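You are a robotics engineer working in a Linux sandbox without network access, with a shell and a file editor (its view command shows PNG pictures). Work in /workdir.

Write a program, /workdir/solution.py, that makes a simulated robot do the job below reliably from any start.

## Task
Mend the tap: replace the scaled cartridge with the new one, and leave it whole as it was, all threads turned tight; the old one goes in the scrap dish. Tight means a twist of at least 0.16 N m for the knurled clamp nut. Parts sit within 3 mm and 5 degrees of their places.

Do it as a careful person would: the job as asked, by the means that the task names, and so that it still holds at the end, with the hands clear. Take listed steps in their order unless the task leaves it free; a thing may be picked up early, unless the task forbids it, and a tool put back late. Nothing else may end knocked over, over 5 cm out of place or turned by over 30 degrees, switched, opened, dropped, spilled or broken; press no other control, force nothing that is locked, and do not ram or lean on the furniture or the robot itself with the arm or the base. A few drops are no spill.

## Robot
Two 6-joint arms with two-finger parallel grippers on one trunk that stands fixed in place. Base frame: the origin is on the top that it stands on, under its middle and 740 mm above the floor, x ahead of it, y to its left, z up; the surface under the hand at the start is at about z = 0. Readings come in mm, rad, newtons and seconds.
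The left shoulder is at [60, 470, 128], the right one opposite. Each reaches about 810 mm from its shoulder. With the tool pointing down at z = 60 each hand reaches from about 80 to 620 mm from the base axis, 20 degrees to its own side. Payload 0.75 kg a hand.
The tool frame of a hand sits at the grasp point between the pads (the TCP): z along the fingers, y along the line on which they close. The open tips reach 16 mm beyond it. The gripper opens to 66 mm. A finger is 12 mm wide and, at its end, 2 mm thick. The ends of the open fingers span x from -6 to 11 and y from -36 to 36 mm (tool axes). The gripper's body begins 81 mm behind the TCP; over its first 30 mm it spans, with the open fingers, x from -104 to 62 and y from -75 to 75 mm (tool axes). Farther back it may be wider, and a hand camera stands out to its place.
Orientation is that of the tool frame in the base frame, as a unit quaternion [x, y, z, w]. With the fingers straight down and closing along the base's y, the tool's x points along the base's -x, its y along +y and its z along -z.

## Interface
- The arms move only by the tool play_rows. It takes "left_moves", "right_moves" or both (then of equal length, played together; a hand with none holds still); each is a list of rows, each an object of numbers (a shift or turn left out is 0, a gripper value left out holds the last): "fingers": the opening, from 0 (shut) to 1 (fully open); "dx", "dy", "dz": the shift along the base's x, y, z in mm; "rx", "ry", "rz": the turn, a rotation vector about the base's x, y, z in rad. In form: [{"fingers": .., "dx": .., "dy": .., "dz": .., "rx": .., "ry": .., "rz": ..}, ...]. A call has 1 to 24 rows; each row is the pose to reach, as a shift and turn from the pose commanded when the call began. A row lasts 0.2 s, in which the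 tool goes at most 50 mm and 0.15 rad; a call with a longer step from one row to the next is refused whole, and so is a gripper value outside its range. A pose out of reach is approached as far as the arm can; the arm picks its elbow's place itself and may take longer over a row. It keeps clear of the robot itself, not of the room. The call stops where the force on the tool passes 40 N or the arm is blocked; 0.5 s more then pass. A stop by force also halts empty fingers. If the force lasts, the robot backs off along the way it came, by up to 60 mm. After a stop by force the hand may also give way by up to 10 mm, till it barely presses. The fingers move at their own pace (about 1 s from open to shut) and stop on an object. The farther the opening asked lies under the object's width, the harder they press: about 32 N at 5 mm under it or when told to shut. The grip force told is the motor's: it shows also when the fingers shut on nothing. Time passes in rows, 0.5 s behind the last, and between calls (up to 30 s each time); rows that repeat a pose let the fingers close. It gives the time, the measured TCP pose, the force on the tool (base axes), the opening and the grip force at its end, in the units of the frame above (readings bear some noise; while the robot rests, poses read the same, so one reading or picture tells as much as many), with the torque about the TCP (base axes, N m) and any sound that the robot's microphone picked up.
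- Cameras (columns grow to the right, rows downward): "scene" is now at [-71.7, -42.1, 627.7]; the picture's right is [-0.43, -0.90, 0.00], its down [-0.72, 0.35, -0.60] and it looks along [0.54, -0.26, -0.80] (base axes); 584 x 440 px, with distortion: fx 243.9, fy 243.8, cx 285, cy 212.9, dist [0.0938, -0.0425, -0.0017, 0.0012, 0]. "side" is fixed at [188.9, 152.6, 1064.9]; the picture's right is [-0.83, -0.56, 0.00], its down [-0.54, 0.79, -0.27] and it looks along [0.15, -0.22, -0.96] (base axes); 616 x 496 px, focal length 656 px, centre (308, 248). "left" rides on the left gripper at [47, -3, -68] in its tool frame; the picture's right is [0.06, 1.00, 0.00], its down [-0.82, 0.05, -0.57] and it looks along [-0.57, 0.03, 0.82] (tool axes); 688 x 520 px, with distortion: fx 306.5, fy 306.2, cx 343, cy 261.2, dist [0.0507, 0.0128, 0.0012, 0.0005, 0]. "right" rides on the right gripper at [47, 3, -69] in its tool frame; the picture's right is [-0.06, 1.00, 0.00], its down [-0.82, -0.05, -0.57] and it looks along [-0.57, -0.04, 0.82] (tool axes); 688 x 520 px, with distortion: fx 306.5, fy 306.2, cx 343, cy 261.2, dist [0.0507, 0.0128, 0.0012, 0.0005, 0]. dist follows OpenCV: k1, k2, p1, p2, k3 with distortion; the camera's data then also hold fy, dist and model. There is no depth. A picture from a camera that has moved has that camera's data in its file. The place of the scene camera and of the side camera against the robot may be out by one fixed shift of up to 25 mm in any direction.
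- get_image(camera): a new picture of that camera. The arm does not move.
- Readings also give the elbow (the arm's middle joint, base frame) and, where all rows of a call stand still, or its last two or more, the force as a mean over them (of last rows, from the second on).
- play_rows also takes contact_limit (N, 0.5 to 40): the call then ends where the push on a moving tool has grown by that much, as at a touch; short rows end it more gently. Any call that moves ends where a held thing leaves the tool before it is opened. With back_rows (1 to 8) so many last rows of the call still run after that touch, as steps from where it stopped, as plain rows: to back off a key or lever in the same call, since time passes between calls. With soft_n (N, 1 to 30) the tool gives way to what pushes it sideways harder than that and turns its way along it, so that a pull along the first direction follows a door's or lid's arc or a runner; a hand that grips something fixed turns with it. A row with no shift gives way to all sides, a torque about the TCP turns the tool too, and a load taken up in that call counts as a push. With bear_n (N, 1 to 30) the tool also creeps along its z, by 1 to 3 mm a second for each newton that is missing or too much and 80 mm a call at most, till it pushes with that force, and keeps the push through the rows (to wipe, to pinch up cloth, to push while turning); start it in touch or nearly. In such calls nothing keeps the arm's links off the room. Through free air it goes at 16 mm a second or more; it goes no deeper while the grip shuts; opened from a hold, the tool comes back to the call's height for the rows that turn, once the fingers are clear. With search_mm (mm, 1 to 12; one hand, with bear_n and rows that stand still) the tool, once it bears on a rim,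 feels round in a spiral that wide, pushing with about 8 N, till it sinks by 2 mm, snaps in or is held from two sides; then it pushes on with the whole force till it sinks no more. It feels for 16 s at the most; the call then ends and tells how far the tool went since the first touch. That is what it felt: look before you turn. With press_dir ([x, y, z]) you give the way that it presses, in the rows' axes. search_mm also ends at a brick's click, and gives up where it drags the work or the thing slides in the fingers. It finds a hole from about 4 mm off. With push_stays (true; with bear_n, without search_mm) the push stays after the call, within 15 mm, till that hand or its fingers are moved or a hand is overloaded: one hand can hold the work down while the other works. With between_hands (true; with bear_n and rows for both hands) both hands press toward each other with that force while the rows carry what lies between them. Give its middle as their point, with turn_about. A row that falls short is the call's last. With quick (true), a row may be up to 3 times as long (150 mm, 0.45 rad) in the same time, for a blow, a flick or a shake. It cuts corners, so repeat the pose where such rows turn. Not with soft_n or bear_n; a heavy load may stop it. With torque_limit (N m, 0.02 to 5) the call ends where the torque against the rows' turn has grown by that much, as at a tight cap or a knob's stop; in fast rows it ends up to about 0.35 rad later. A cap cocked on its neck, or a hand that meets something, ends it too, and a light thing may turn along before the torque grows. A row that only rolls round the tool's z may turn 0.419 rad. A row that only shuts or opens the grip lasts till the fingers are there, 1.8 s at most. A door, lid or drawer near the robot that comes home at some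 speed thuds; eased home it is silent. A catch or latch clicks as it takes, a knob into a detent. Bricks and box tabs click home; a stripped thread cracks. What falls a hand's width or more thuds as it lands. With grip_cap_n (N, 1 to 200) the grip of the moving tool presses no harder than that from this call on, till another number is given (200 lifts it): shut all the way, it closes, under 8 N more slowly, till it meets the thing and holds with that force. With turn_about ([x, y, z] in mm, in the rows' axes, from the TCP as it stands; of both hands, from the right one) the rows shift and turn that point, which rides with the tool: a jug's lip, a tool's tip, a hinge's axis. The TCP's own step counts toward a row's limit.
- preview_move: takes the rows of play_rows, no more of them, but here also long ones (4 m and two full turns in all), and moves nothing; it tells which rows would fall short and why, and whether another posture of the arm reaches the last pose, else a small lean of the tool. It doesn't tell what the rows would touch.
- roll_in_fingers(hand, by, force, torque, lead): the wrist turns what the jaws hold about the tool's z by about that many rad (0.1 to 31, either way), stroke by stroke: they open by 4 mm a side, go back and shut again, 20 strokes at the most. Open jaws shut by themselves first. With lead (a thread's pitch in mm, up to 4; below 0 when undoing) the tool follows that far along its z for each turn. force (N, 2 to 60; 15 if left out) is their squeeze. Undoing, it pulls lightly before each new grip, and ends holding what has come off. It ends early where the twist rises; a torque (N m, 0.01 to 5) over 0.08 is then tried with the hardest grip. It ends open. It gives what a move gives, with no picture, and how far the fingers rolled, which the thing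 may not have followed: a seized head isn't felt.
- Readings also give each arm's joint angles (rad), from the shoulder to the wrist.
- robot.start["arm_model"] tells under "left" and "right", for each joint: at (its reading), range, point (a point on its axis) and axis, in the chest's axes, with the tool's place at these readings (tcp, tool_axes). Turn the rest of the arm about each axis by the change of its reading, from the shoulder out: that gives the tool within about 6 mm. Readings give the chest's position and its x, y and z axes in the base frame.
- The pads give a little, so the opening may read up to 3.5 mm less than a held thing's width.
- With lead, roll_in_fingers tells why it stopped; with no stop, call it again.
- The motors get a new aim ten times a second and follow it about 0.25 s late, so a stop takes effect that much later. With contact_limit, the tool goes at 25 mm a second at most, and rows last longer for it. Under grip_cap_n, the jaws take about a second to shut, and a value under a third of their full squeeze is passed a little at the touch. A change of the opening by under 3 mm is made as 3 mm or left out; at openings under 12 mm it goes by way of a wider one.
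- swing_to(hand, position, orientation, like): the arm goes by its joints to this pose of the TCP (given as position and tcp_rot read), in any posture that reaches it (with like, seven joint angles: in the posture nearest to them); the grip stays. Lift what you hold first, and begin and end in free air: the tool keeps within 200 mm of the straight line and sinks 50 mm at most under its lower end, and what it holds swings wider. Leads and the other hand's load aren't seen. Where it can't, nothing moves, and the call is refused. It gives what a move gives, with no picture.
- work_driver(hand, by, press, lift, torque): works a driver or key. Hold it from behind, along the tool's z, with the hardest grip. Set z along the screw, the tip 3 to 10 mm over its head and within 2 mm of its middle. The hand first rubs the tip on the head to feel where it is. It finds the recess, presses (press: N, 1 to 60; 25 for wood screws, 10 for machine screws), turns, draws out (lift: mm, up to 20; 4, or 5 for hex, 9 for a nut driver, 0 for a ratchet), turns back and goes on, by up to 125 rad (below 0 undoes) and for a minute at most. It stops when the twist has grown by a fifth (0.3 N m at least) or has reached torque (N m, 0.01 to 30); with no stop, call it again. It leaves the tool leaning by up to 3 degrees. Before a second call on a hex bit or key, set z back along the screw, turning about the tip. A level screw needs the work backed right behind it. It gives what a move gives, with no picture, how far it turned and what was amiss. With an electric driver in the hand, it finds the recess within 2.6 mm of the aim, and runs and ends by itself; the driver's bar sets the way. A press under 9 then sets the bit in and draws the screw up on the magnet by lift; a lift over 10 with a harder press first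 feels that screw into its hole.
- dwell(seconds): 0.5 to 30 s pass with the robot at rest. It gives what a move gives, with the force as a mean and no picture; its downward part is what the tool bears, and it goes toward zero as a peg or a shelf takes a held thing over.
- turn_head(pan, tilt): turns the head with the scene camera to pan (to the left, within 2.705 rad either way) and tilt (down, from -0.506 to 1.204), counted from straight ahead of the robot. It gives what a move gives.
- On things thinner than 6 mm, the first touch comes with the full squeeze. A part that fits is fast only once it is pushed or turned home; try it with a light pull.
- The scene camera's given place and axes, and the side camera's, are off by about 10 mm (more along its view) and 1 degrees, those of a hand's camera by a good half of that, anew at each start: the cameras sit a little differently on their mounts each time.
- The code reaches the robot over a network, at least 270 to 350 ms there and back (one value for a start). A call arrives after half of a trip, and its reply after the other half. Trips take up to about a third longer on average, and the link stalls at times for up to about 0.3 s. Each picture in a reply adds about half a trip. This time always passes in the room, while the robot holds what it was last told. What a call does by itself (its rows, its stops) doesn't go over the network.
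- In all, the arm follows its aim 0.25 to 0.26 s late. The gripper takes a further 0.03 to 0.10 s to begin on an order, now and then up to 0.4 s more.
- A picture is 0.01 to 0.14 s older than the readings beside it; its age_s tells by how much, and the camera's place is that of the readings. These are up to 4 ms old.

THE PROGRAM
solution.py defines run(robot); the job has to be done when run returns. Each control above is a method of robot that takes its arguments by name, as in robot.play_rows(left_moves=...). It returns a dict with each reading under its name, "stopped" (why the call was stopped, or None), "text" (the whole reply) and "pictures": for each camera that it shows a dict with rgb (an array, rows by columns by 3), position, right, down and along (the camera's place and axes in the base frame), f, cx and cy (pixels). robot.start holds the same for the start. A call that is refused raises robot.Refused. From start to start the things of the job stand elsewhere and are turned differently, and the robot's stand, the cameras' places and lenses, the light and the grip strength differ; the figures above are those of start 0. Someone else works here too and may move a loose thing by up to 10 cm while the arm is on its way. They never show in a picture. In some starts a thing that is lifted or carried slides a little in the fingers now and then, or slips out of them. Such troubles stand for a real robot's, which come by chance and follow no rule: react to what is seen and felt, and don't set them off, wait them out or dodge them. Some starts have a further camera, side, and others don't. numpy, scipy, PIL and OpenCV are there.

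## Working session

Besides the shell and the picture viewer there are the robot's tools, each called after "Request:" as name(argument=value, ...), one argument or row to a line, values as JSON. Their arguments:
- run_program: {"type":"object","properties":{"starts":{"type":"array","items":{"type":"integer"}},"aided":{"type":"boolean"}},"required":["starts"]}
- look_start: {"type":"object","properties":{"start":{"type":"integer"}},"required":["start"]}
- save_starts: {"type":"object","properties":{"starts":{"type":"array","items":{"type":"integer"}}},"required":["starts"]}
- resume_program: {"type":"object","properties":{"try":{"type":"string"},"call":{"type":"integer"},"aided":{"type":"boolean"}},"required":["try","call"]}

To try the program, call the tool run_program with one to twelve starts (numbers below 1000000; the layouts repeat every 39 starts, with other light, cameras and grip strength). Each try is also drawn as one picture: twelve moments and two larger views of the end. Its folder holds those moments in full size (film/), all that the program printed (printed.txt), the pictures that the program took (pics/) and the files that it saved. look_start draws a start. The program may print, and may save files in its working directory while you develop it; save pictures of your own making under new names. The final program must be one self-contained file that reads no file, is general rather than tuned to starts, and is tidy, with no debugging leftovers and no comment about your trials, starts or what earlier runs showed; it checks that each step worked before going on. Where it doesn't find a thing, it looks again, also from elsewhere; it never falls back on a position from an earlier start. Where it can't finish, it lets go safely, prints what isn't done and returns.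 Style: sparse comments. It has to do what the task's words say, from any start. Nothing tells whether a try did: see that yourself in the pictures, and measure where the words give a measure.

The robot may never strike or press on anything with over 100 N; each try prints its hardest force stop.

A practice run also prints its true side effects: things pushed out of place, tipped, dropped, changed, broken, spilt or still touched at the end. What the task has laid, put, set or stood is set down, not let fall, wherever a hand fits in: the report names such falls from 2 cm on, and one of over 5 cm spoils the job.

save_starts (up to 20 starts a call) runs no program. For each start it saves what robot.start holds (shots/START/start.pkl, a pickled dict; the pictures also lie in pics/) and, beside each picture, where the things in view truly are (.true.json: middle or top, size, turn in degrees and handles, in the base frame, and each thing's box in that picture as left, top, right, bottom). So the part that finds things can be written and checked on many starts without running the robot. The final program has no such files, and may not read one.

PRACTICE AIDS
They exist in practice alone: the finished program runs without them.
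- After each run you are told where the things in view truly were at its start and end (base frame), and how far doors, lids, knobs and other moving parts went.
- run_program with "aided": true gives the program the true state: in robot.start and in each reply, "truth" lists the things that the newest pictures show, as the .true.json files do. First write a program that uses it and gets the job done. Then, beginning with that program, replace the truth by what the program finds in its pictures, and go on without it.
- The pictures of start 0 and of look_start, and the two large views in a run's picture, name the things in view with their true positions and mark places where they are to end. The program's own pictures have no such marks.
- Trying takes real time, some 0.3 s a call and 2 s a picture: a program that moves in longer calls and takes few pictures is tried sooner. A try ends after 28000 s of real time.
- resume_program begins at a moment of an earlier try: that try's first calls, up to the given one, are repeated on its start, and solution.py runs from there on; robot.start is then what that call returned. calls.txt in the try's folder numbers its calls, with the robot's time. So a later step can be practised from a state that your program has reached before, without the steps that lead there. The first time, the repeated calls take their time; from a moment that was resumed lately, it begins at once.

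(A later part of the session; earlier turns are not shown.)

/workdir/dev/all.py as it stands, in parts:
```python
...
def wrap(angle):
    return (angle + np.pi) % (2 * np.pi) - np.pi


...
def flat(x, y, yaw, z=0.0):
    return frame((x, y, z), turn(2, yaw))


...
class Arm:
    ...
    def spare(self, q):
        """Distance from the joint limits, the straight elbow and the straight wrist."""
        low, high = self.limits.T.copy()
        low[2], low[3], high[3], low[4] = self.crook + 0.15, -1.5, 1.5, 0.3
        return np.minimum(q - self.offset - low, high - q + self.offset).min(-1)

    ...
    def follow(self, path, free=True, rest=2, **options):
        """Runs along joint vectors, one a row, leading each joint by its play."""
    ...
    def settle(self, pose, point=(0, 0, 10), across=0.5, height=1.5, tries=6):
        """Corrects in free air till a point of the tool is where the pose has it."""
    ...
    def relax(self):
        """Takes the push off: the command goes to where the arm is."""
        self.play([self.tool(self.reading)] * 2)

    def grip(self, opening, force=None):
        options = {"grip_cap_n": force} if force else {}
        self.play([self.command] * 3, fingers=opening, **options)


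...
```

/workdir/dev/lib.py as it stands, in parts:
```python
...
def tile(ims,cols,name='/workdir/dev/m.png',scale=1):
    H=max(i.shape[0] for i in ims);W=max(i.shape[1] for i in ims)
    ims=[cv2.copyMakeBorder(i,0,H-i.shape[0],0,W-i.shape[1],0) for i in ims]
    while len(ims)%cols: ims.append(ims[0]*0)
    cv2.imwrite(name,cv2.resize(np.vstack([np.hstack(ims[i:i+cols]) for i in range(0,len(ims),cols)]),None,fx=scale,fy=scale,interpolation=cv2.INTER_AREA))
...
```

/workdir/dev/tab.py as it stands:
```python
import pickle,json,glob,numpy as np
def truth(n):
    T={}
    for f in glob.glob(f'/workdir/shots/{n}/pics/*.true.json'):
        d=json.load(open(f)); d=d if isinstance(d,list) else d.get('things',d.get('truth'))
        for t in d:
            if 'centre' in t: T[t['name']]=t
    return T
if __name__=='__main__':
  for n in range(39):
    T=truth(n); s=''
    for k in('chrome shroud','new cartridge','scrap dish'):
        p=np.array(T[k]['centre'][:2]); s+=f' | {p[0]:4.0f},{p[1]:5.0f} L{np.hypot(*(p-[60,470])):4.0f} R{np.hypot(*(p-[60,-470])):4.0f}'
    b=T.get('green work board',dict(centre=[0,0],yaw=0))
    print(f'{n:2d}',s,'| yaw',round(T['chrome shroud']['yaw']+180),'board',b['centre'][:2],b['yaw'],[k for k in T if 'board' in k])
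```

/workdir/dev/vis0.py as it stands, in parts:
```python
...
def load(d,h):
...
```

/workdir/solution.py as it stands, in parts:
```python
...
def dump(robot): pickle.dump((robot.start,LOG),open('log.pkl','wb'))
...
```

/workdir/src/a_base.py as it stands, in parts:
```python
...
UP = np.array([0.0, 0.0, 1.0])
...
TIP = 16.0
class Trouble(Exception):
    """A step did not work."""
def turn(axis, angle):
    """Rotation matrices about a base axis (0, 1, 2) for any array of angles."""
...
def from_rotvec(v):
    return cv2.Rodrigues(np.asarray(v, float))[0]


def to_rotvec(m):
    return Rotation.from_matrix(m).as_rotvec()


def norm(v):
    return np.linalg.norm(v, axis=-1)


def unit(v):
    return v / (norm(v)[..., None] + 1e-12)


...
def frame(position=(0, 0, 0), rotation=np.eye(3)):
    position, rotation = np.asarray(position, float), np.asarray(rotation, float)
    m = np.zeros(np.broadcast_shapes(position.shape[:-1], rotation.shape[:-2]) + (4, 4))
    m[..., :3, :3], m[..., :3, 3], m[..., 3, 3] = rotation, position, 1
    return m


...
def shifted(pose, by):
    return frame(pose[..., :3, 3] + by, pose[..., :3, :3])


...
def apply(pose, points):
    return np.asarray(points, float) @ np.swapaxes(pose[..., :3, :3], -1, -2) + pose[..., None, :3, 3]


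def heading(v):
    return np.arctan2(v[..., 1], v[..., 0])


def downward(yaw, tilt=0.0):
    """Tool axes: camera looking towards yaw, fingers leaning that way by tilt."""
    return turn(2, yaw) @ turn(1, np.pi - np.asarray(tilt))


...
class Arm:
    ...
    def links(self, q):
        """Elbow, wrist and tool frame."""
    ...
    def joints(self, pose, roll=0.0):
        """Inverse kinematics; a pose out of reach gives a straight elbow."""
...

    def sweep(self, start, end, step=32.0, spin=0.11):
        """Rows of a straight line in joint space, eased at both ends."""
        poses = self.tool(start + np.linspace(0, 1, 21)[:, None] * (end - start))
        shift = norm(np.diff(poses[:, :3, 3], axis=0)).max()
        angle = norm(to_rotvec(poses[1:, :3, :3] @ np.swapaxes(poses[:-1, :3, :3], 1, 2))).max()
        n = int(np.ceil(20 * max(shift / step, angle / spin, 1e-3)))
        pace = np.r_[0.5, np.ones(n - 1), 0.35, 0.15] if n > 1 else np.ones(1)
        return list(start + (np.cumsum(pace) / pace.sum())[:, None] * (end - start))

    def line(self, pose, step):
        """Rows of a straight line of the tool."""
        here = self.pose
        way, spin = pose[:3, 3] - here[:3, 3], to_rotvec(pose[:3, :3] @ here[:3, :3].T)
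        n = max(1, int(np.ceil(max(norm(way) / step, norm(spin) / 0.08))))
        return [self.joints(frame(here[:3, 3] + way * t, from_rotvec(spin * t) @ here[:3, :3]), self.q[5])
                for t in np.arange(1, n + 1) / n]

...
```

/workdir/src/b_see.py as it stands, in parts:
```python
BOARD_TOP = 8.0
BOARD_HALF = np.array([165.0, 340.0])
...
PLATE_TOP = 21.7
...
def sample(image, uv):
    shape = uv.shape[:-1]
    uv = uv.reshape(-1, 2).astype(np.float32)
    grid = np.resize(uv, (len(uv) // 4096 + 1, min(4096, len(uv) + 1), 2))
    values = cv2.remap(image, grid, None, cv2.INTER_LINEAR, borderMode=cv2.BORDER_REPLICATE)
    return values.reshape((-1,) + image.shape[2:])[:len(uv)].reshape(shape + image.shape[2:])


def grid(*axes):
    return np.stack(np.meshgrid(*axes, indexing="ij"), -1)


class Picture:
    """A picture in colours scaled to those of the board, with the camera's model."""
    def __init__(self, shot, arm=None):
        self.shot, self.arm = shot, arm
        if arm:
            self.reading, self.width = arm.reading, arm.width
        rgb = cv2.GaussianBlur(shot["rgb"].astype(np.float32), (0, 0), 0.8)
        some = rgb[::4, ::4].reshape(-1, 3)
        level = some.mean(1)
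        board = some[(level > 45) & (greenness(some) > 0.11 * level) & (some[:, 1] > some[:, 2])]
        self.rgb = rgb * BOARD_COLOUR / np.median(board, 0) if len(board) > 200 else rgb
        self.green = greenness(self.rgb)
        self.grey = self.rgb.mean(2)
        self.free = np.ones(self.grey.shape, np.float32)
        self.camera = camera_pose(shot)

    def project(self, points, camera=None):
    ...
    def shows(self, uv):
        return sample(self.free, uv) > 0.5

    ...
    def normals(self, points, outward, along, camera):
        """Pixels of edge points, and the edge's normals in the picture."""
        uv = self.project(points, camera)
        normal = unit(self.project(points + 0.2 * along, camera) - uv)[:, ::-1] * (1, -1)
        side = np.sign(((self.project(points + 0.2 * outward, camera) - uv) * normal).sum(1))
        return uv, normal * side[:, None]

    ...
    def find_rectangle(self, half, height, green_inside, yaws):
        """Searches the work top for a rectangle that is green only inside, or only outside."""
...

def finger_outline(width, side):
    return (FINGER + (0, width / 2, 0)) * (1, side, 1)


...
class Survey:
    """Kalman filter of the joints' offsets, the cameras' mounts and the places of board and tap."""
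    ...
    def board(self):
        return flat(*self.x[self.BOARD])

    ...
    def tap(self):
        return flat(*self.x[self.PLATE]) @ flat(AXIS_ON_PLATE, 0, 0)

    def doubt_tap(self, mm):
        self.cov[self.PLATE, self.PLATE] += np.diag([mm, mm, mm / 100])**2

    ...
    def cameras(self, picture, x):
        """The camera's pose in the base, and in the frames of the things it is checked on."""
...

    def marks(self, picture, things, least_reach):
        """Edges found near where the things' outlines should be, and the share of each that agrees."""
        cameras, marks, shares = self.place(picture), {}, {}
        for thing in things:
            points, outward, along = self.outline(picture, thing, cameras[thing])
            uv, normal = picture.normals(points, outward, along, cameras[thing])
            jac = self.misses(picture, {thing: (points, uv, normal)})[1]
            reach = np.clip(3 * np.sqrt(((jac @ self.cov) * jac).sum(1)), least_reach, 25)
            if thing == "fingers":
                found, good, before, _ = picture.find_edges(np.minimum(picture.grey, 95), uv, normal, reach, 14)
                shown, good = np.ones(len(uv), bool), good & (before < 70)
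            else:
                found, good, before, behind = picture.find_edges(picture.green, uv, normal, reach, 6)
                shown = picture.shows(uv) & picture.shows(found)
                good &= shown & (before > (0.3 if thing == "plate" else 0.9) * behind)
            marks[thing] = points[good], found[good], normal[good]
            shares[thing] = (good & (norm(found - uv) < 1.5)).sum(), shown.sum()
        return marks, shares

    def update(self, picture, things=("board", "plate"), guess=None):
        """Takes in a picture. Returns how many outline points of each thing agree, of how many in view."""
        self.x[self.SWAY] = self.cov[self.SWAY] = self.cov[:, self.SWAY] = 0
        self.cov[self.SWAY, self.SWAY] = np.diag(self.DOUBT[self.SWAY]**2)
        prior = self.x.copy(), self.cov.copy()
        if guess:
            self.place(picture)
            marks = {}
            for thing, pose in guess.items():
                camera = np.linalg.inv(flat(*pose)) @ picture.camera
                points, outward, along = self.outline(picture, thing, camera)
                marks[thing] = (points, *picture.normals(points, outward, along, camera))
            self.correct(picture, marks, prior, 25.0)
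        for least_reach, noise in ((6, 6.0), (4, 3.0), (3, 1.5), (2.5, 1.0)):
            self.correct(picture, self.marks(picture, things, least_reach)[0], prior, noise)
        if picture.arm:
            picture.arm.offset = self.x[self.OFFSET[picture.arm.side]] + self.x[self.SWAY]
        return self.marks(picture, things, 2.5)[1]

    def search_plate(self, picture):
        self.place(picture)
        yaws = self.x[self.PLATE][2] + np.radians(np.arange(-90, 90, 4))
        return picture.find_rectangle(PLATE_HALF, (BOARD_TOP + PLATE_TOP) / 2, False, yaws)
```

View /workdir/dev/m.png

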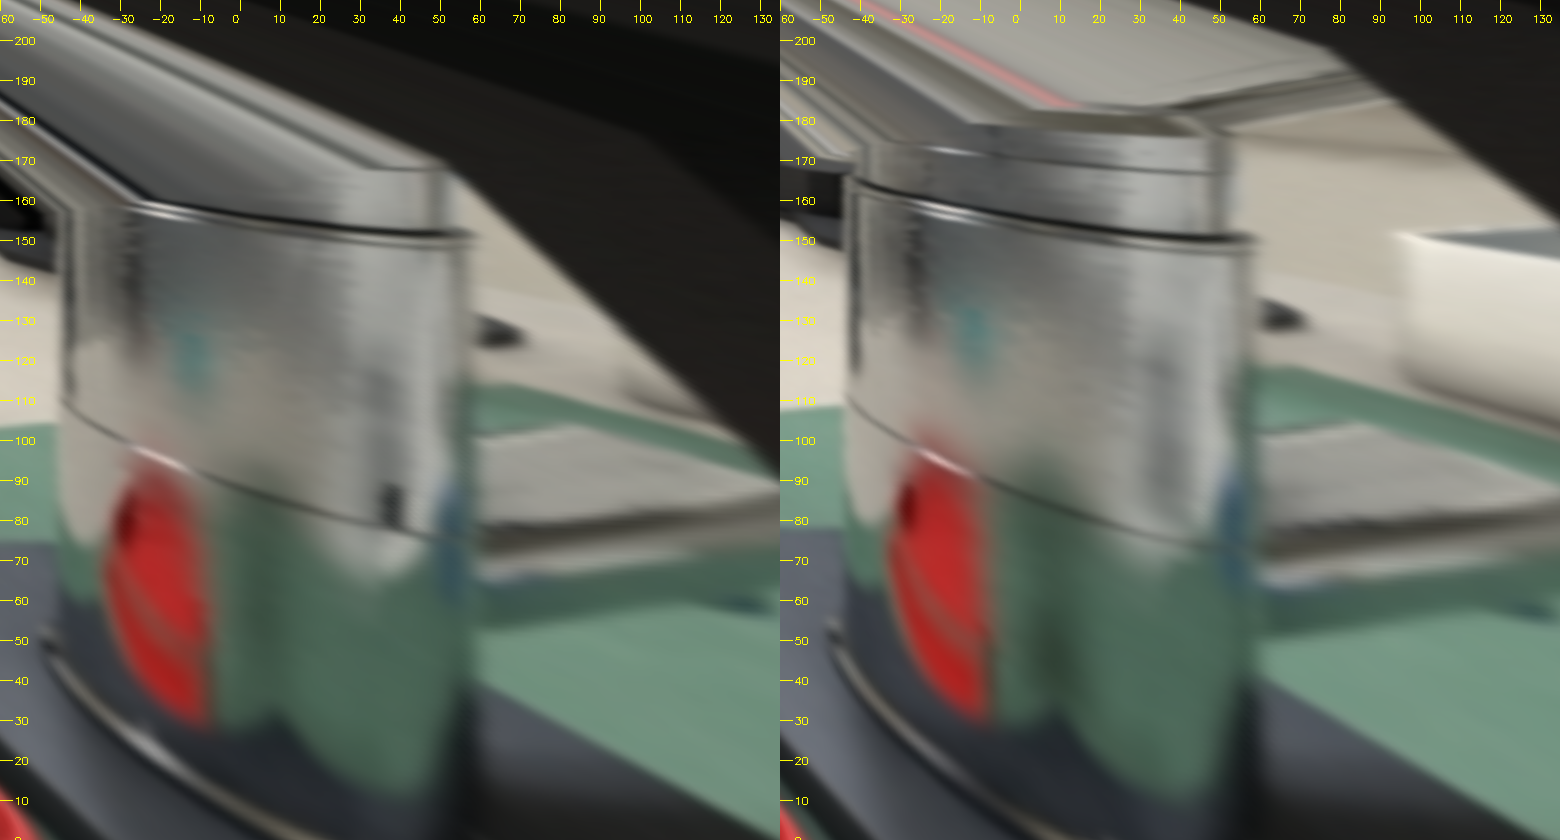

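View /workdir/dev/m1.png

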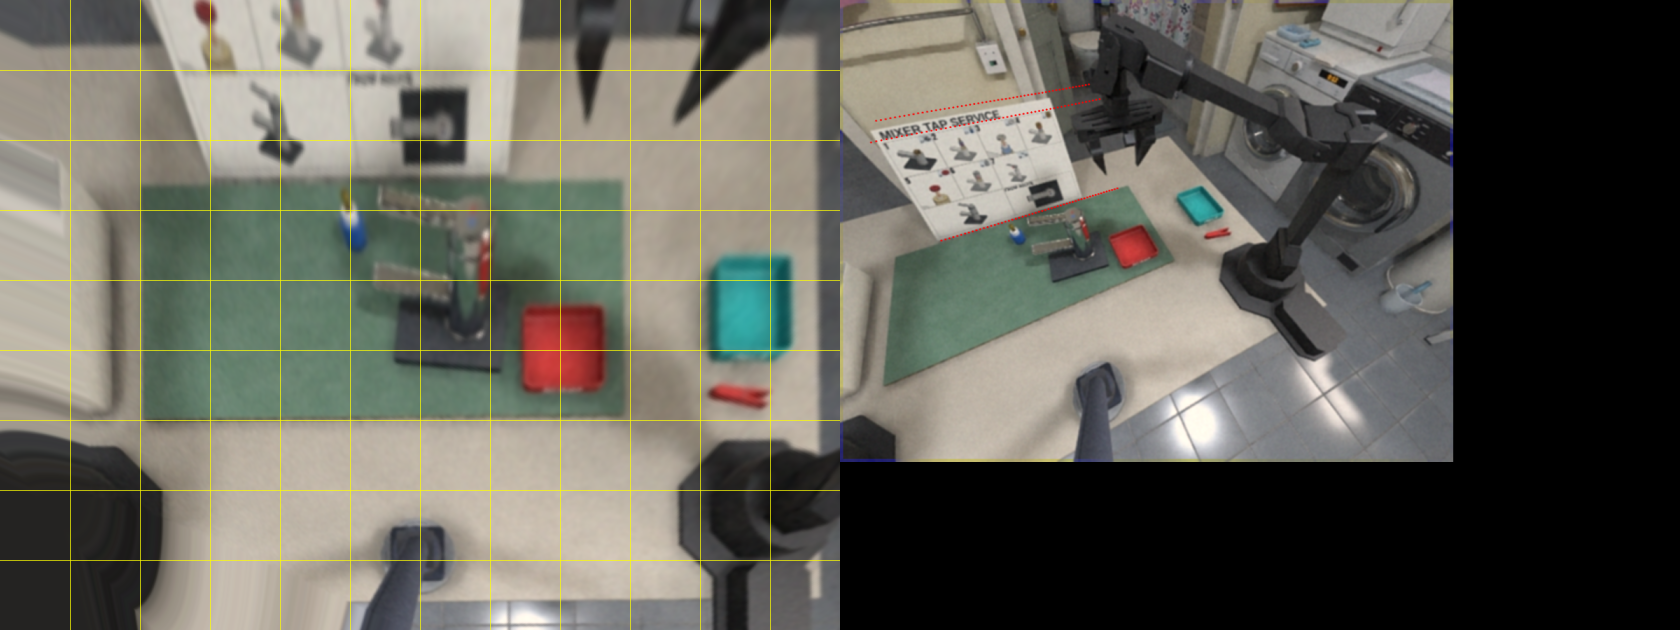

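```bash
cd /workdir && cat > src/c_parts.py <<'E'


class Part:
    """A round part. Its frame lies in the middle of its underside."""

    def __init__(self, name, solid, circles, seat, tip, entries, squeeze=20.0, handle=()):
        self.name, self.seat, self.tip, self.entries, self.squeeze = name, seat, tip, entries, squeeze
        self.solid, self.circles = np.array(solid, float), circles
        self.radius, self.height = self.solid[:, 0].max(), self.solid[:, 2].max()
        self.handle = np.array(handle, float).reshape(-1, 4)
        self.posts = np.vstack([[(0, 0, r, top) for r, _, top in solid], self.handle])
        self.on_tap, self.pose = True, None

    def hides(self, points, eye):
        ray = eye - points
        hidden = np.zeros(len(points), bool)
        nearest = -(points[:, :2] * ray[:, :2]).sum(1) / ((ray[:, :2]**2).sum(1) + 1e-9)
        for radius, bottom, top in self.solid:
            ends = np.sort((np.array([[bottom + 0.2], [top - 0.2]]) - points[:, 2]) / (ray[:, 2] + 1e-9), 0)
            t = np.clip(nearest, np.maximum(ends[0], 0), ends[1])
            hidden |= (ends[1] > 0) & (norm(points[:, :2] + t[:, None] * ray[:, :2]) < radius - 0.15)
        return hidden

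    def outline(self, pose, eye):
        """Points and directions of the edges that show from eye."""
        eye = (eye - pose[:3, 3]) @ pose[:3, :3]
        points, along = [], []
        for radius, z in self.circles:
            axes = turn(2, np.linspace(0, 2 * np.pi, int(12 + 2 * radius), endpoint=False))
            points.append(radius * axes[..., 0] + z * UP)
            along.append(axes[..., 1])
        for radius, bottom, top in self.solid:
            if norm(eye[:2]) > 1.05 * radius and top - bottom > 5:
                z = np.linspace(bottom + 1.5, top - 1.5, int((top - bottom) / 4))
                for side in (-1, 1):
                    out = turn(2, heading(eye) + side * np.arccos(radius / norm(eye[:2])))[:, 0]
                    points.append(radius * out + z[:, None] * UP)
                    along.append(np.tile(UP, (len(z), 1)))
        points, along = np.vstack(points), np.vstack(along)
        shown = ~self.hides(points, eye)
        return apply(pose, points[shown]), along[shown] @ pose[:3, :3].T

    def match(self, picture, pose, moves, pivot, others=()):
        """Scores the outline after each move (a shift and a turn about the pivot)."""
        eye = picture.camera[:3, 3]
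        points, along = self.outline(pose, eye)
        uv, normal = picture.normals(points, unit(np.cross(along, points - eye)), along, picture.camera)
        shown = np.ones(len(points), bool)
        for other, place in others:
            back = np.linalg.inv(place)
            shown &= ~other.hides(apply(back, points), apply(back, [eye])[0])
        points, normal = points[shown], normal[shown]
        uv = picture.project(points + moves[:, None, :3] + np.cross(moves[:, None, 3:], points - pivot))
        apart = np.sort(np.abs(((uv - uv[len(uv) // 2]) * normal).sum(-1)).max(1, initial=0))
        across = normal * np.clip(0.6 * apart[min(len(apart) - 1, 4)], 1.0, 4.0)
        contrast = norm(sample(picture.root, uv + across) - sample(picture.root, uv - across))
        shown = picture.shows(uv)
        return (shown * contrast / (contrast + 1.0)).sum(1) / np.maximum(shown.sum(1), 0.5 * len(points) + 1)

    def fit(self, picture, pose, ways, pivot=None, first=9, others=()):
        """Searches along the ways (each the largest move), finer and finer. Returns the pose and its score."""
        ways, count = np.array(ways, float), first
        pivot = pose[:3, 3] if pivot is None else pivot
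        while True:
            moves = grid(*[np.linspace(-1, 1, count)] * len(ways)).reshape(-1, len(ways)) @ ways
            scores = self.match(picture, pose, moves, pivot, others)
            move = moves[scores.argmax()]
            pose = frame(pivot + move[:3], from_rotvec(move[3:])) @ frame(-pivot) @ pose
            pivot = pivot + move[:3]
            ways, count = ways * 2.4 / (count - 1), 5
            if np.abs(ways[:, :3]).max() < 0.08:
                return pose, scores.max()


def make_cartridge(name):
    return Part(name, [(15, 0, 36), (9.7, 36, 51), (4.8, 51, 74)],
                [(15, 0), (15, 36), (9.7, 36), (9.7, 51), (4.8, 51), (4.8, 74)], 98, 21, [116])


def make_parts():
    """The parts from the top of the tap down."""
    handle = [(x, 0, 13, 38) for x in (36, 52, 68, 84)]
    return [Part("lever", [(24, 0, 20), (21, 20, 26)], [(24, 0), (24, 20), (21, 26)], 160, 3, [172], 32.0, handle),
            Part("shroud", [(26, 0, 62)], [(26, 0), (26, 62), (8, 62)], 98, 28, [157, 145, 110]),
            Part("limiter ring", [(15, 0, 8)], [(15, 0), (15, 8), (5.4, 8)], 149, 1.5, [172]),
            Part("clamp nut", [(23, 0, 41)], [(23, 0), (23, 41), (10.5, 41)], 104, 14, [142, 116]),
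            Part("thrust collar", [(15, 0, 8)], [(15, 0), (15, 8), (10.5, 8)], 134, 1.5, [172, 149]),
            make_cartridge("old cartridge")]
E
python3 - <<'E'
s=open('/workdir/src/b_see.py').read()
s=s.replace("        self.grey = self.rgb.mean(2)\n","        self.grey = self.rgb.mean(2)\n        self.root = np.sqrt(self.rgb + 10)\n")
open('/workdir/src/b_see.py','w').write(s)
E
cat > src/d_plan.py <<'E'


# Things stand in the way as posts: x, y, radius, top.
COLUMN = [(0, 0, 27, 116)]
PLATE_AND_SPOUT = [(x, y, 42, 23) for x in (-25, 20, 65) for y in (-30, 30)] + [(x, 0, 17, 100) for x in range(45, 110, 15)]
POLE = [(0, 0, 60, 700)]
DISH_RADIUS, DISH_FLOOR, DISH_TOP = 72.0, 12.0, 31.0
PAD = np.array([3.5, 0.0, TIP])


def placed(pose, posts):
    posts = np.array(posts, float).reshape(-1, 4)
    return np.c_[apply(pose, posts[:, :3] * (1, 1, 0))[:, :2], posts[:, 2], posts[:, 3] + pose[2, 3]]


def hand_points(opening):
    """Points on the fingers, the camera and the gripper's body, in the tool frame."""
    fingers = [(x, side * (opening / 2 + out), TIP - back)
               for back in (0, 15, 30, 50, 70) for x in (-1 - 0.36 * back, 9 + 0.35 * back)
               for out in (0.1 * back, 3 + 0.5 * back) for side in (-1, 1)]
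    camera = [(x, y, -58) for x in (35, 66) for y in (-24, 0, 24)]
    body = [(x, y, -81) for x in np.linspace(-104, 62, 5) for y in np.linspace(-75, 75, 5)]
    return np.array(fingers + camera + body, float)


def load_points(part, in_hand):
    """Points on the underside and the handle of a held part, in the tool frame."""
    rim = part.radius * turn(2, np.arange(8) * np.pi / 4)[..., 0]
    handle = [(x + r, y, top - 15) for x, _, r, top in part.handle for y in (-r, r)]
    return apply(in_hand, np.vstack([rim, [(0, 0, 0)], np.reshape(handle, (-1, 3))]))


def clearance(arm, q, points, posts, board):
    """Least distance of hand and forearm from the posts and from what stands round the board."""
    elbow, wrist, tool = arm.links(q)
    limb = [wrist + (tool[..., :3, 3] - wrist) * t for t in (0.2, 0.45)] + [wrist + (elbow - wrist) * t for t in np.linspace(0, 1, 8)]
    p = np.concatenate([apply(tool, points), np.stack(limb, -2)], -2).astype(np.float32)
    thick = np.r_[np.zeros(len(points)), np.full(len(limb), 42.0)]
    least = np.full(p.shape[:-1], np.inf)
    for x, y, radius, top in posts:
        least = np.minimum(least, np.maximum(np.hypot(p[..., 0] - x, p[..., 1] - y) - radius, p[..., 2] - top))
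    local = apply(np.linalg.inv(board), p)
    behind = 0.87 * (BOARD_HALF[0] + 15 + 0.55 * local[..., 2] - local[..., 0])
    beside = np.maximum(BOARD_HALF[1] + 25 - np.abs(local[..., 1]), local[..., 2] - 120)
    beside = np.where(thick > 0, np.inf, beside)
    return (np.minimum(least, np.minimum(behind, beside)) - thick).min(-1)


def grasp_pose(part, pose, yaw, tilt):
    """The tool's pose that holds a part, for any arrays of part poses, yaws and tilts."""
    axes = downward(yaw, tilt)
    return frame(pose[..., :3, 3] + UP * (part.tip + 5 * np.abs(np.sin(tilt))[..., None]) - axes @ PAD, axes)


def within_reach(arm, pose):
    """The pose, drawn toward the shoulder as far as needed."""
    wrist = pose[:3, 3] - arm.hand * pose[:3, 2] - arm.shoulder
    most = np.sqrt(max((arm.upper + arm.fore - 9)**2 - wrist[2]**2, 1e4))
    return shifted(pose, -unit(wrist * (1, 1, 0)) * max(0.0, norm(wrist[:2]) - most))


def route(arm, goal, points, posts, board):
    """Joint rows to a pose: the lowest way that keeps clear, or else the clearest."""
    start, end = arm.q, arm.joints(goal)
    wanted = min(18.0, clearance(arm, np.array([start, end]), points, posts, board).min() - 2.5)
    top, best = max(arm.pose[2, 3], goal[2, 3]), (-np.inf, None)
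    for height, lift_start, lift_end in [(top, 0, 0), (top, 1, 1)] + [
            (top + more, *lifts) for more in (25, 60, 110, 170, 240) for lifts in ((0, 1), (1, 0), (1, 1))]:
        stops = [start]
        for pose, q, lifted in ((arm.pose, start, lift_start), (goal, end, lift_end)):
            if lifted and height > pose[2, 3] + 3:
                for rise in np.linspace(0, height - pose[2, 3], 4)[1:][::1 if q is start else -1]:
                    stops.append(arm.joints(within_reach(arm, shifted(pose, rise * UP)), q[5]))
        rows = arm.sweep(*stops, end)
        dense = np.concatenate([np.linspace(a, b, 4)[1:] for a, b in zip([start] + rows, rows)])
        room = clearance(arm, dense, points, posts, board).min()
        if room >= wanted:
            return rows
        best = max(best, (room, rows), key=lambda found: found[0])
    if best[0] < min(wanted, 3.0):
        raise Trouble("no clear way for the " + arm.side + " hand")
    return best[1]
E
python3 - <<'E'
s=open('/workdir/src/a_base.py').read()
a=s.index('    def sweep(');b=s.index('    def line(')
s=s[:a]+'''    def sweep(self, *stops):
        """Rows through joint vectors, straight in joint space, eased at both ends."""
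        path = np.concatenate([stops[:1]] + [np.linspace(a, b, 13)[1:] for a, b in zip(stops, stops[1:])])
        poses = self.tool(path)
        shift = norm(np.diff(poses[:, :3, 3], axis=0))
        angle = norm(to_rotvec(poses[1:, :3, :3] @ np.swapaxes(poses[:-1, :3, :3], 1, 2)))
        rows = np.r_[0, np.cumsum(np.maximum(shift / 30, angle / 0.11) + 1e-6)]
        n = int(np.ceil(rows[-1]))
        pace = np.r_[0.5, np.ones(n - 1), 0.35, 0.15] if n > 1 else np.ones(1)
        return list(np.array([np.interp(np.cumsum(pace) / pace.sum() * rows[-1], rows, q) for q in path.T]).T)

'''+s[b:]
open('/workdir/src/a_base.py','w').write(s)
E
```

```text
(no output)
```

```bash
cd /workdir && python3 - <<'E'
s=open('src/b_see.py').read()
s=s.replace("def marks(self, picture, things, least_reach):","def marks(self, picture, things, least_reach, blockers):")
s=s.replace("""                shown = picture.shows(uv) & picture.shows(found)
""","""                shown = picture.shows(uv) & picture.shows(found)
                shown &= in_sight(apply(picture.camera @ np.linalg.inv(cameras[thing]), points), picture, blockers, 1.5)
""")
s=s.replace("""def update(self, picture, things=("board", "plate"), guess=None):""","""def update(self, picture, things=("board", "plate"), guess=None, blockers=()):""")
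s=s.replace("self.marks(picture, things, least_reach)[0]","self.marks(picture, things, least_reach, blockers)[0]").replace("self.marks(picture, things, 2.5)[1]","self.marks(picture, things, 2.5, blockers)[1]")
s=s.replace('''def finger_outline(''','''def in_sight(points, picture, blockers, margin=-0.15):
    shown = np.ones(len(points), bool)
    for part, pose in blockers:
        back = np.linalg.inv(pose)
        shown &= ~part.hides(apply(back, points), apply(back, picture.camera[None, :3, 3])[0], margin)
    return shown


def finger_outline(''')
open('src/b_see.py','w').write(s)
s=open('src/c_parts.py').read()
s=s.replace("def hides(self, points, eye):","def hides(self, points, eye, margin=-0.15):").replace("< radius - 0.15)","< radius + margin)")
s=s.replace("""        shown = np.ones(len(points), bool)
        for other, place in others:
            back = np.linalg.inv(place)
            shown &= ~other.hides(apply(back, points), apply(back, [eye])[0])
""","""        shown = in_sight(points, picture, others)
""")
open('src/c_parts.py','w').write(s)
E
cat > src/e_job.py <<'E'


TILTS = np.radians([0, 4, 8, 12, 16, 21, 27])
ALONG_X, ALONG_Y, ALONG_Z = np.eye(6)[:3]


class Job:
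    def __init__(self, robot):
        self.robot = robot
        self.arms = [Arm(robot, side) for side in ("left", "right")]
        self.survey = Survey()
        self.body = Part("tap", [(26, PLATE_TOP, 98), (20, 98, 116)], [], 0, 0, [])
        self.parts = make_parts()
        self.lever, self.shroud, self.ring, self.nut, self.collar, self.old = self.parts
        self.new = make_cartridge("new cartridge")
        self.new.on_tap = False
        self.parts.append(self.new)
        self.dish = None
        self.facing_known = False
        self.arm = self.held = self.in_hand = None

    # What stands where

    def seat(self, part, height=None):
        return self.survey.tap @ flat(0, 0, 0, part.seat if height is None else height)

    def where(self, part):
        if part is self.held:
            return self.arm.pose @ self.in_hand
        return self.seat(part) if part.on_tap else part.pose

    def standing(self, without=None):
        things = [(part, self.where(part)) for part in self.parts if part is not without]
        return [(self.body, self.survey.tap)] + [(part, pose) for part, pose in things if pose is not None]

    def stack_top(self, without=None):
        return max([116] + [p.seat + p.height for p in self.parts if p.on_tap and p is not without])

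    def posts(self, without=None, column=True):
        posts = [POLE, placed(self.survey.tap, PLATE_AND_SPOUT)]
        if not self.facing_known:
            posts.append(placed(flat(*self.survey.x[Survey.PLATE]), [(0, 0, 125, 200)]))
        if self.dish is not None:
            posts.append([(*self.dish, DISH_RADIUS, DISH_TOP)])
        for part, pose in self.standing(without):
            if part is not self.held and (column or not part.on_tap):
                posts.append(placed(pose, part.posts))
        return np.vstack(posts)

    # Looking

    def picture(self, arm=None):
        camera = arm.side if arm else "scene"
        return Picture(self.robot.get_image(camera=camera)["pictures"][camera], arm)

    def take_in(self, picture, things=("board", "plate"), search=False):
        """Updates the survey; if the tap is in view but not where it was, it is sought."""
        survey = self.survey
        before = survey.x.copy(), survey.cov.copy()
        blockers = self.standing() if self.facing_known else ()
        if not search:
            agree, shown = survey.update(picture, things, None, blockers)["plate"]
            dbg("   look", agree, shown, survey.tap[:2, 3], survey.x[survey.SWAY] * 1e3)
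            if shown < 25 or agree > 0.45 * shown:
                return shown >= 25
            survey.x, survey.cov = before[0].copy(), before[1].copy()
            survey.doubt_tap(60)
        score, guess = survey.search_plate(picture)
        agree, shown = survey.update(picture, things, {"plate": guess})["plate"]
        dbg("   search", round(score, 2), agree, shown, survey.tap[:2, 3], guess)
        if agree >= 35:
            return True
        survey.x, survey.cov = before
        survey.place(picture)
        return False

    def look(self):
        self.survey.doubt_tap(1.0)
        picture = self.picture(self.arm)
        self.take_in(picture)
        return picture

    def overview(self):
        for arm in self.arms:
            self.go_home(arm)
        self.robot.turn_head(pan=0.0, tilt=0.95)
        picture, survey = self.picture(), self.survey
        survey.place(picture)
        board = picture.find_rectangle(BOARD_HALF, BOARD_TOP, True, np.radians(np.arange(-30, 31, 2)))[1]
        plate = survey.search_plate(picture)[1]
        survey.x[Survey.BOARD], survey.x[Survey.PLATE] = board, plate
        agree, _ = survey.update(picture, guess={"board": board, "plate": plate})["plate"]
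        if agree < 35:
            raise Trouble("the tap was not found")
        return picture

    def viewpoints(self, arm, count):
        """Poses that show the tap's plate in postures as different as can be."""
        rng = np.random.default_rng(1)
        centre = np.r_[self.survey.x[Survey.PLATE][:2], PLATE_TOP]
        outward = heading(centre - arm.shoulder)
        lean, n = outward + rng.normal(0, 0.7, 1500), 1500
        axes = turn(2, lean) @ turn(1, -rng.uniform(0, 0.6, n)) @ downward(outward - lean + rng.uniform(-1.9, 1.9, n))
        sight = unit(np.c_[rng.uniform(-0.3, -0.1, n), rng.uniform(-0.2, 0.2, n), np.ones(n)])
        poses = frame(centre - (axes @ (sight * rng.uniform(240, 370, (n, 1)) + arm.given_mount[:3, 3])[..., None])[..., 0], axes)
        q = arm.joints(poses)
        room = clearance(arm, q, hand_points(FULL_OPEN), self.posts(), self.survey.board)
        good = np.flatnonzero((arm.spare(q) > 0.2) & (room > 35) & (poses[:, 2, 3] > 120))
        if len(good) < count:
            raise Trouble("the " + arm.side + " hand can't get a view of the tap")
        chosen = [good[np.argmax(np.minimum(room[good], 75) - 30 * np.abs(q[good, 5]))]]
        while len(chosen) < count:
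            apart = norm((q[good, None] - q[chosen]) * (2, 1.5, 1, 1.5, 1.5, 0.6)).min(1)
            chosen.append(good[apart.argmax()])
        return poses[chosen[:1] + sorted(chosen[1:], key=lambda i: q[i, 5])]

    def calibrate(self):
        """Looks at tap and board from many sides, to learn where the hands truly are."""
        pictures, everything = [self.overview()], ("board", "plate", "fingers")
        for arm in sorted(self.arms, key=lambda a: -norm(a.shoulder - self.survey.tap[:3, 3])):
            self.use(arm)
            seen = 0
            for pose in self.viewpoints(arm, 8):
                self.travel(pose)
                picture = self.picture(arm)
                if self.take_in(picture, everything, search=seen < 2):
                    pictures.append(picture)
                    seen += 1
                if seen == 3 and not self.facing_known:
                    self.find_facing(pictures[-3:])
            if seen < 5:
                raise Trouble("the " + arm.side + " hand's camera did not find the tap")
        self.survey.cov = np.diag(Survey.DOUBT**2)
        for picture in pictures:
            self.take_in(picture, everything if picture.arm else everything[:2])
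        dbg("calib", np.degrees(self.survey.x[:6]), self.survey.x[6:9], np.degrees(self.survey.x[12:18]), self.survey.x[18:21])
        self.find_loose(pictures)

    def find_facing(self, pictures):
        """The plate looks the same from both ends; the column stands nearer to one."""
        scores = []
        for _ in range(2):
            self.survey.x[Survey.PLATE][2] += np.pi
            for picture in pictures:
                self.survey.place(picture)
            scores.append(sum(part.fit(picture, self.seat(part), [3 * ALONG_X, 3 * ALONG_Y], first=5)[1]
                              for picture in pictures for part in (self.lever, self.shroud)))
        dbg("facing", scores)
        self.survey.x[Survey.PLATE][2] += np.pi * (scores[0] > scores[1])
        self.facing_known = True

    def find_loose(self, pictures):
        shift = self.survey.tap[:2, 3] - REC.truth["chrome shroud"]["centre"][:2]
        self.dish = REC.truth["scrap dish"]["centre"][:2] + shift
        self.new.pose = flat(*(REC.truth["new cartridge"]["centre"][:2] + shift), 0, BOARD_TOP)

    def look_in_hand(self, picture):
        """Measures how the held part sits between the fingers."""
        tool, part = self.arm.pose, self.held
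        ways = [np.r_[4 * tool[:3, 0], 0, 0, 0], np.r_[5 * tool[:3, 2], 0, 0, 0], np.r_[0, 0, 0, 0.09 * tool[:3, 1]],
                np.r_[1.2 * tool[:3, 1], 0, 0, 0]]
        pose, score = part.fit(picture, tool @ self.in_hand, ways, apply(tool, [PAD])[0], 7)
        change = np.linalg.inv(tool) @ pose @ np.linalg.inv(self.in_hand)
        dbg("   in hand", part.name, round(score, 2), apply(change, [PAD])[0] - PAD, np.degrees(to_rotvec(change[:3, :3])))
        return score

    # Moving

    def go_home(self, arm):
        home = frame(arm.shoulder + (240, 0, 200), downward(0.0))
        if arm is self.arm:
            self.travel(home)
        elif norm(arm.pose[:3, 3] - home[:3, 3]) > 30:
            arm.follow(arm.sweep(arm.q, arm.joints(home)))

    def use(self, arm):
        if self.arm not in (arm, None):
            self.go_home(self.arm)
        self.arm = arm

    def travel(self, pose):
        arm = self.arm
        points = hand_points(arm.width)
        if self.held:
            points = np.vstack([points, load_points(self.held, self.in_hand)])
        stopped = arm.follow(route(arm, pose, points, self.posts(), self.survey.board))
        if stopped:
            raise Trouble("the " + arm.side + " arm was stopped: " + stopped)

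    def slide(self, pose, step=10.0, **options):
        stopped = self.arm.follow(self.arm.line(pose, step), **options)
        dbg("   slide miss", (self.arm.pose - pose)[:3, 3], np.degrees(to_rotvec(self.arm.pose[:3, :3] @ pose[:3, :3].T)), "F", self.arm.force, stopped or "")
        return stopped

    def lift_needed(self, part, on_tap):
        """How far above its grasp the hand must be to pass over the place, empty and loaded."""
        if on_tap:
            top = self.stack_top(part)
            return max(top, part.seat + part.height) + 10 - part.seat - part.tip, top + 10 - part.seat
        return max(part.height + 12 - part.tip, 35.0), 35.0

    def opening(self, part):
        return min(FULL_OPEN, 2 * part.radius + 18)

    def workable(self, arm, part, poses, on_tap, yaw, tilt):
        """Whether the hand has reach and room to grip the part at these poses, and to rise from there."""
        grasp = grasp_pose(part, poses, yaw, tilt)
        q = arm.joints(np.stack([grasp, shifted(grasp, max(self.lift_needed(part, on_tap)) * UP)]))
        good = (arm.spare(q) > 0.1).all(0)
        posts, points = self.posts(part, column=not on_tap), hand_points(self.opening(part))
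        good[good] = (clearance(arm, q[:, good], points, posts, self.survey.board) > 12).all(0)
        if len(part.handle):
            fingers = apply(np.linalg.inv(poses) @ grasp, points[points[:, 2] > -30])
            good &= (norm(fingers[..., None, :2] - part.handle[:, :2]) - part.handle[:, 2]).min((-1, -2)) > 5
        return good

    def plan(self, part, targets, costs, onto_tap=False, arms=None):
        """The cheapest hand, grasp and target with which a part can be carried."""
        source, best = self.where(part), None
        for arm in arms or self.arms:
            outward = heading(source[:3, 3] - arm.shoulder)
            swing, tilt = grid(np.radians(np.arange(-150, 151, 15)), TILTS).reshape(-1, 2).T
            good = self.workable(arm, part, source, part.on_tap, outward + swing, tilt)
            yaw, tilt = outward + swing[good], tilt[good]
            cost = 250 * tilt + 14 * swing[good]**2 + 15 * (arm is not self.arm)
            total = cost[:, None] + costs + 0.2 * np.maximum(norm(targets[:, :3, 3] - arm.shoulder) - 480, 0)
            order = np.argsort(total, axis=None)
            for batch in np.array_split(order, len(order) // 400 + 1):
                i, j = np.unravel_index(batch, total.shape)
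                spin = heading(targets[j, :3, 0]) - heading(source[:3, 0])
                good = self.workable(arm, part, targets[j], onto_tap, yaw[i] + spin, tilt[i])
                if good.any():
                    i, j = i[good][0], j[good][0]
                    if best is None or total[i, j] < best[0]:
                        best = total[i, j], arm, yaw[i], tilt[i], targets[j]
                    break
        return best and best[1:]

    def free_spots(self, part):
        """Places on the board where a part can stand, and what speaks against each."""
        local = grid(*[np.arange(-half + 40, half - 39, 15.0) for half in BOARD_HALF], [BOARD_TOP]).reshape(-1, 3)
        spots = frame(apply(self.survey.board, local), turn(2, heading(self.where(part)[:3, 0])))
        own, posts = apply(spots, part.posts[:, :3] * (1, 1, 0))[..., :2], self.posts(part)
        gap = (norm(own[:, :, None] - posts[:, :2]) - posts[:, 2] - part.posts[:, 2, None]).min((1, 2))
        costs = 0.1 * norm(spots[:, :2, 3] - self.survey.tap[:2, 3]) + 1.5 * np.maximum(65 - gap, 0)
        if self.new.pose is not None and part is not self.new:
            costs += 1.5 * np.maximum(130 - norm(own - self.new.pose[:2, 3]).min(1), 0)
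        return spots[gap > 22], costs[gap > 22]

    # Handling

    def take(self, part, arm, yaw, tilt):
        self.use(arm)
        empty, loaded = self.lift_needed(part, part.on_tap)
        self.travel(shifted(grasp_pose(part, self.where(part), yaw, tilt), empty * UP))
        arm.grip(self.opening(part))
        picture = self.look()
        pose, score = part.fit(picture, self.where(part), [7 * ALONG_X, 7 * ALONG_Y], others=self.standing(part))
        dbg("  found", part.name, round(score, 2), (pose - self.where(part))[:3, 3])
        if not part.on_tap:
            part.pose = pose
        grasp = grasp_pose(part, self.where(part), yaw, tilt)
        arm.settle(shifted(grasp, empty * UP), across=1.5, height=4)
        self.slide(grasp)
        dbg("   settle", arm.settle(grasp, PAD, across=0.8, height=0.7), (arm.pose - grasp)[:3, 3])
        self.look()
        arm.grip(0, part.squeeze)
        dbg("   grip", arm.width, arm.squeeze, (arm.pose - grasp)[:3, 3])
        self.in_hand = np.linalg.inv(arm.pose) @ self.where(part)
        self.in_hand[1, 3] = 0
        self.held, part.on_tap, part.pose = part, False, None
        self.slide(shifted(arm.pose, loaded * UP), 7.0)
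        self.look_in_hand(self.look())

    def holding_at(self, pose):
        return pose @ np.linalg.inv(self.in_hand)

    def let_go(self):
        arm, part = self.arm, self.held
        arm.relax()
        arm.grip(self.opening(part))
        self.held = None
        self.slide(shifted(arm.pose, self.lift_needed(part, part.on_tap)[0] * UP))

    def set_down(self, spot):
        arm, part = self.arm, self.held
        self.travel(self.holding_at(shifted(spot, 35 * UP)))
        self.look_in_hand(self.look())
        self.slide(self.holding_at(shifted(spot, 5 * UP)))
        self.slide(self.holding_at(shifted(spot, -3 * UP)), 2.0, free=False)
        pose = self.where(part)
        part.pose = flat(*pose[:2, 3], heading(pose[:3, 0]), spot[2, 3])
        self.let_go()
        pose, score = part.fit(self.look(), part.pose, [7 * ALONG_X, 7 * ALONG_Y])
        dbg("  stands", part.name, round(score, 2), (pose - part.pose)[:3, 3], pose[:2, 3])
        part.pose = pose

    def park(self, part):
        arm, yaw, tilt, spot = self.plan(part, *self.free_spots(part))
        dbg(" plan", part.name, arm.side, np.degrees([yaw, tilt]), spot[:3, 3])
        self.take(part, arm, yaw, tilt)
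        self.set_down(spot)

    def steps(self):
        return [("find the tap", self.calibrate)] + [
            ("take off the " + part.name, lambda part=part: self.park(part)) for part in self.parts[:3]]


def run(robot):
    job = Job(robot)
    for name, step in job.steps():
        step()
E
cat > dev/wrap.py <<'E'


import pickle as _pk, time as _tm, traceback as _tb, os as _os, io as _io
class _Rec:
    def __init__(s, robot):
        s._r = robot; s.start = robot.start; s.Refused = robot.Refused; s.log = []; s.t = robot.start.get('t', 0); s.npic = 0; s.truth = {}; s.n0 = 0; s.job = None; s.pics = []
        s._tr(robot.start)
    def _tr(s, r):
        for t in r.get('truth', []):
            if 'centre' in t: s.truth[t['name']] = t
    def __getattr__(s, name):
        def f(**k):
            r = getattr(s._r, name)(**k); s._tr(r); s.t = r.get('t', s.t)
            d = dict(r)
            if r.get('pictures'):
                s.npic += 1
                d['pictures'] = {c: {a: (cv2.imencode('.png', b)[1] if a == 'rgb' else b) for a, b in p.items()} for c, p in r['pictures'].items()}
                d['state'] = _dumps(s.job)
            s.log.append((name, k, d))
            return r
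        return f
def _dumps(o):
    class P(_pk.Pickler):
        def persistent_id(s, x):
            if isinstance(x, _Rec): return 'REC'
            if isinstance(x, Picture): return 'NONE'
            if isinstance(x, type) and globals().get(x.__name__) is x and x.__name__ in ('Job', 'Arm', 'Survey', 'Part'): return x.__name__
    b = _io.BytesIO(); P(b).dump(o); return b.getvalue()
def _loads(b):
    class U(_pk.Unpickler):
        def persistent_load(s, x): return None if x == 'NONE' else globals().get(x)
    return U(_io.BytesIO(b)).load()
def dbg(*a):
    print(f'{REC.n0 + len(REC.log):4d} p{REC.npic:<3d}', *[np.round(x, 2) if isinstance(x, (float, np.floating)) else x for x in a])
def tru(*names):
    for n in names:
        t = REC.truth.get(n)
        if t: dbg('    T', n, t['centre'], t['yaw'], t['tilt'], t['foot_top_z'])
_steps = Job.steps
def _wrapped(job):
    REC.job = job
    def mk(i, name, step):
        def f():
            dbg('==', i, name, 't', round(REC.t), 'real', round(_tm.time() - T0))
            open(f'ck{i:02d}.pkl', 'wb').write(_dumps((job, REC.n0 + len(REC.log), i, REC.truth)))
            return step()
        return f
    return [(name, mk(i, name, step)) for i, (name, step) in enumerate(_steps(job))][FIRST:LAST]
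Job.steps = _wrapped
_run = run
FIRST, LAST = 0, None
def run(robot):
    np.set_printoptions(precision=2, suppress=True, linewidth=200)
    global REC, T0, FIRST
    REC = _Rec(robot); T0 = _tm.time()
    if robot.start.get('t', 0) > 0 and RESUME:
        job, REC.n0, FIRST, REC.truth = _loads(open(RESUME, 'rb').read())
        fresh = {p.name: p for p in make_parts() + [make_cartridge('new cartridge')]}
        for p in job.parts:
            for k, v in fresh[p.name].__dict__.items():
                if k not in ('on_tap', 'pose') and (k not in p.__dict__ or k in STATIC): setattr(p, k, v)
        def init(s, robot):
            s.__dict__.update(job.__dict__)
        Job.__init__ = init
    try: _run(REC)
    except Exception: print(_tb.format_exc())
    print('real', round(_tm.time() - T0), 'cpu', round(_tm.process_time()), 'calls', len(REC.log), 'pics', REC.npic, 't', round(REC.t))
    _pk.dump((robot.start, REC.log), open('log.pkl', 'wb'))
STATIC = ('seat', 'tip', 'entries', 'squeeze', 'solid', 'circles', 'radius', 'height', 'handle', 'posts')
E
cat > dev/build.sh <<'E'
#!/bin/bash
# build.sh [checkpoint] [experiment.py]  -> dev build of solution.py
cd /workdir
cat src/*.py dev/wrap.py > solution.py
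echo "RESUME = '${1:+/workdir/$1}'" >> solution.py
[ -n "$2" ] && cat $2 >> solution.py
python3 -m py_compile solution.py && wc -l solution.py
E
chmod +x dev/build.sh; dev/build.sh
python3 - <<'E'
import sys; sys.path.insert(0,'/workdir/dev')
from tab import truth
print([ (truth(n)['tap lever']['yaw']-truth(n)['mixer tap body']['yaw']) for n in range(39) if 'tap lever' in truth(n) and 'mixer tap body' in truth(n)])
E
```

```text
1066 solution.py
[0.0, 0.0, 0.0, 0.0, 0.0, 0.0, 0.0, 0.0, 0.0, 0.0, 0.0, 0.0, 0.0, 0.0, 0.0, 0.0, 0.0, 0.0, 0.0, 0.0, 0.0, 0.0, 0.0, 0.0, 0.0, 0.0, 0.0, 0.0, 0.0, 0.0, 0.0, 0.0, 0.0, 0.0, 0.0, 0.0, 0.0, 0.0, 0.0]
```

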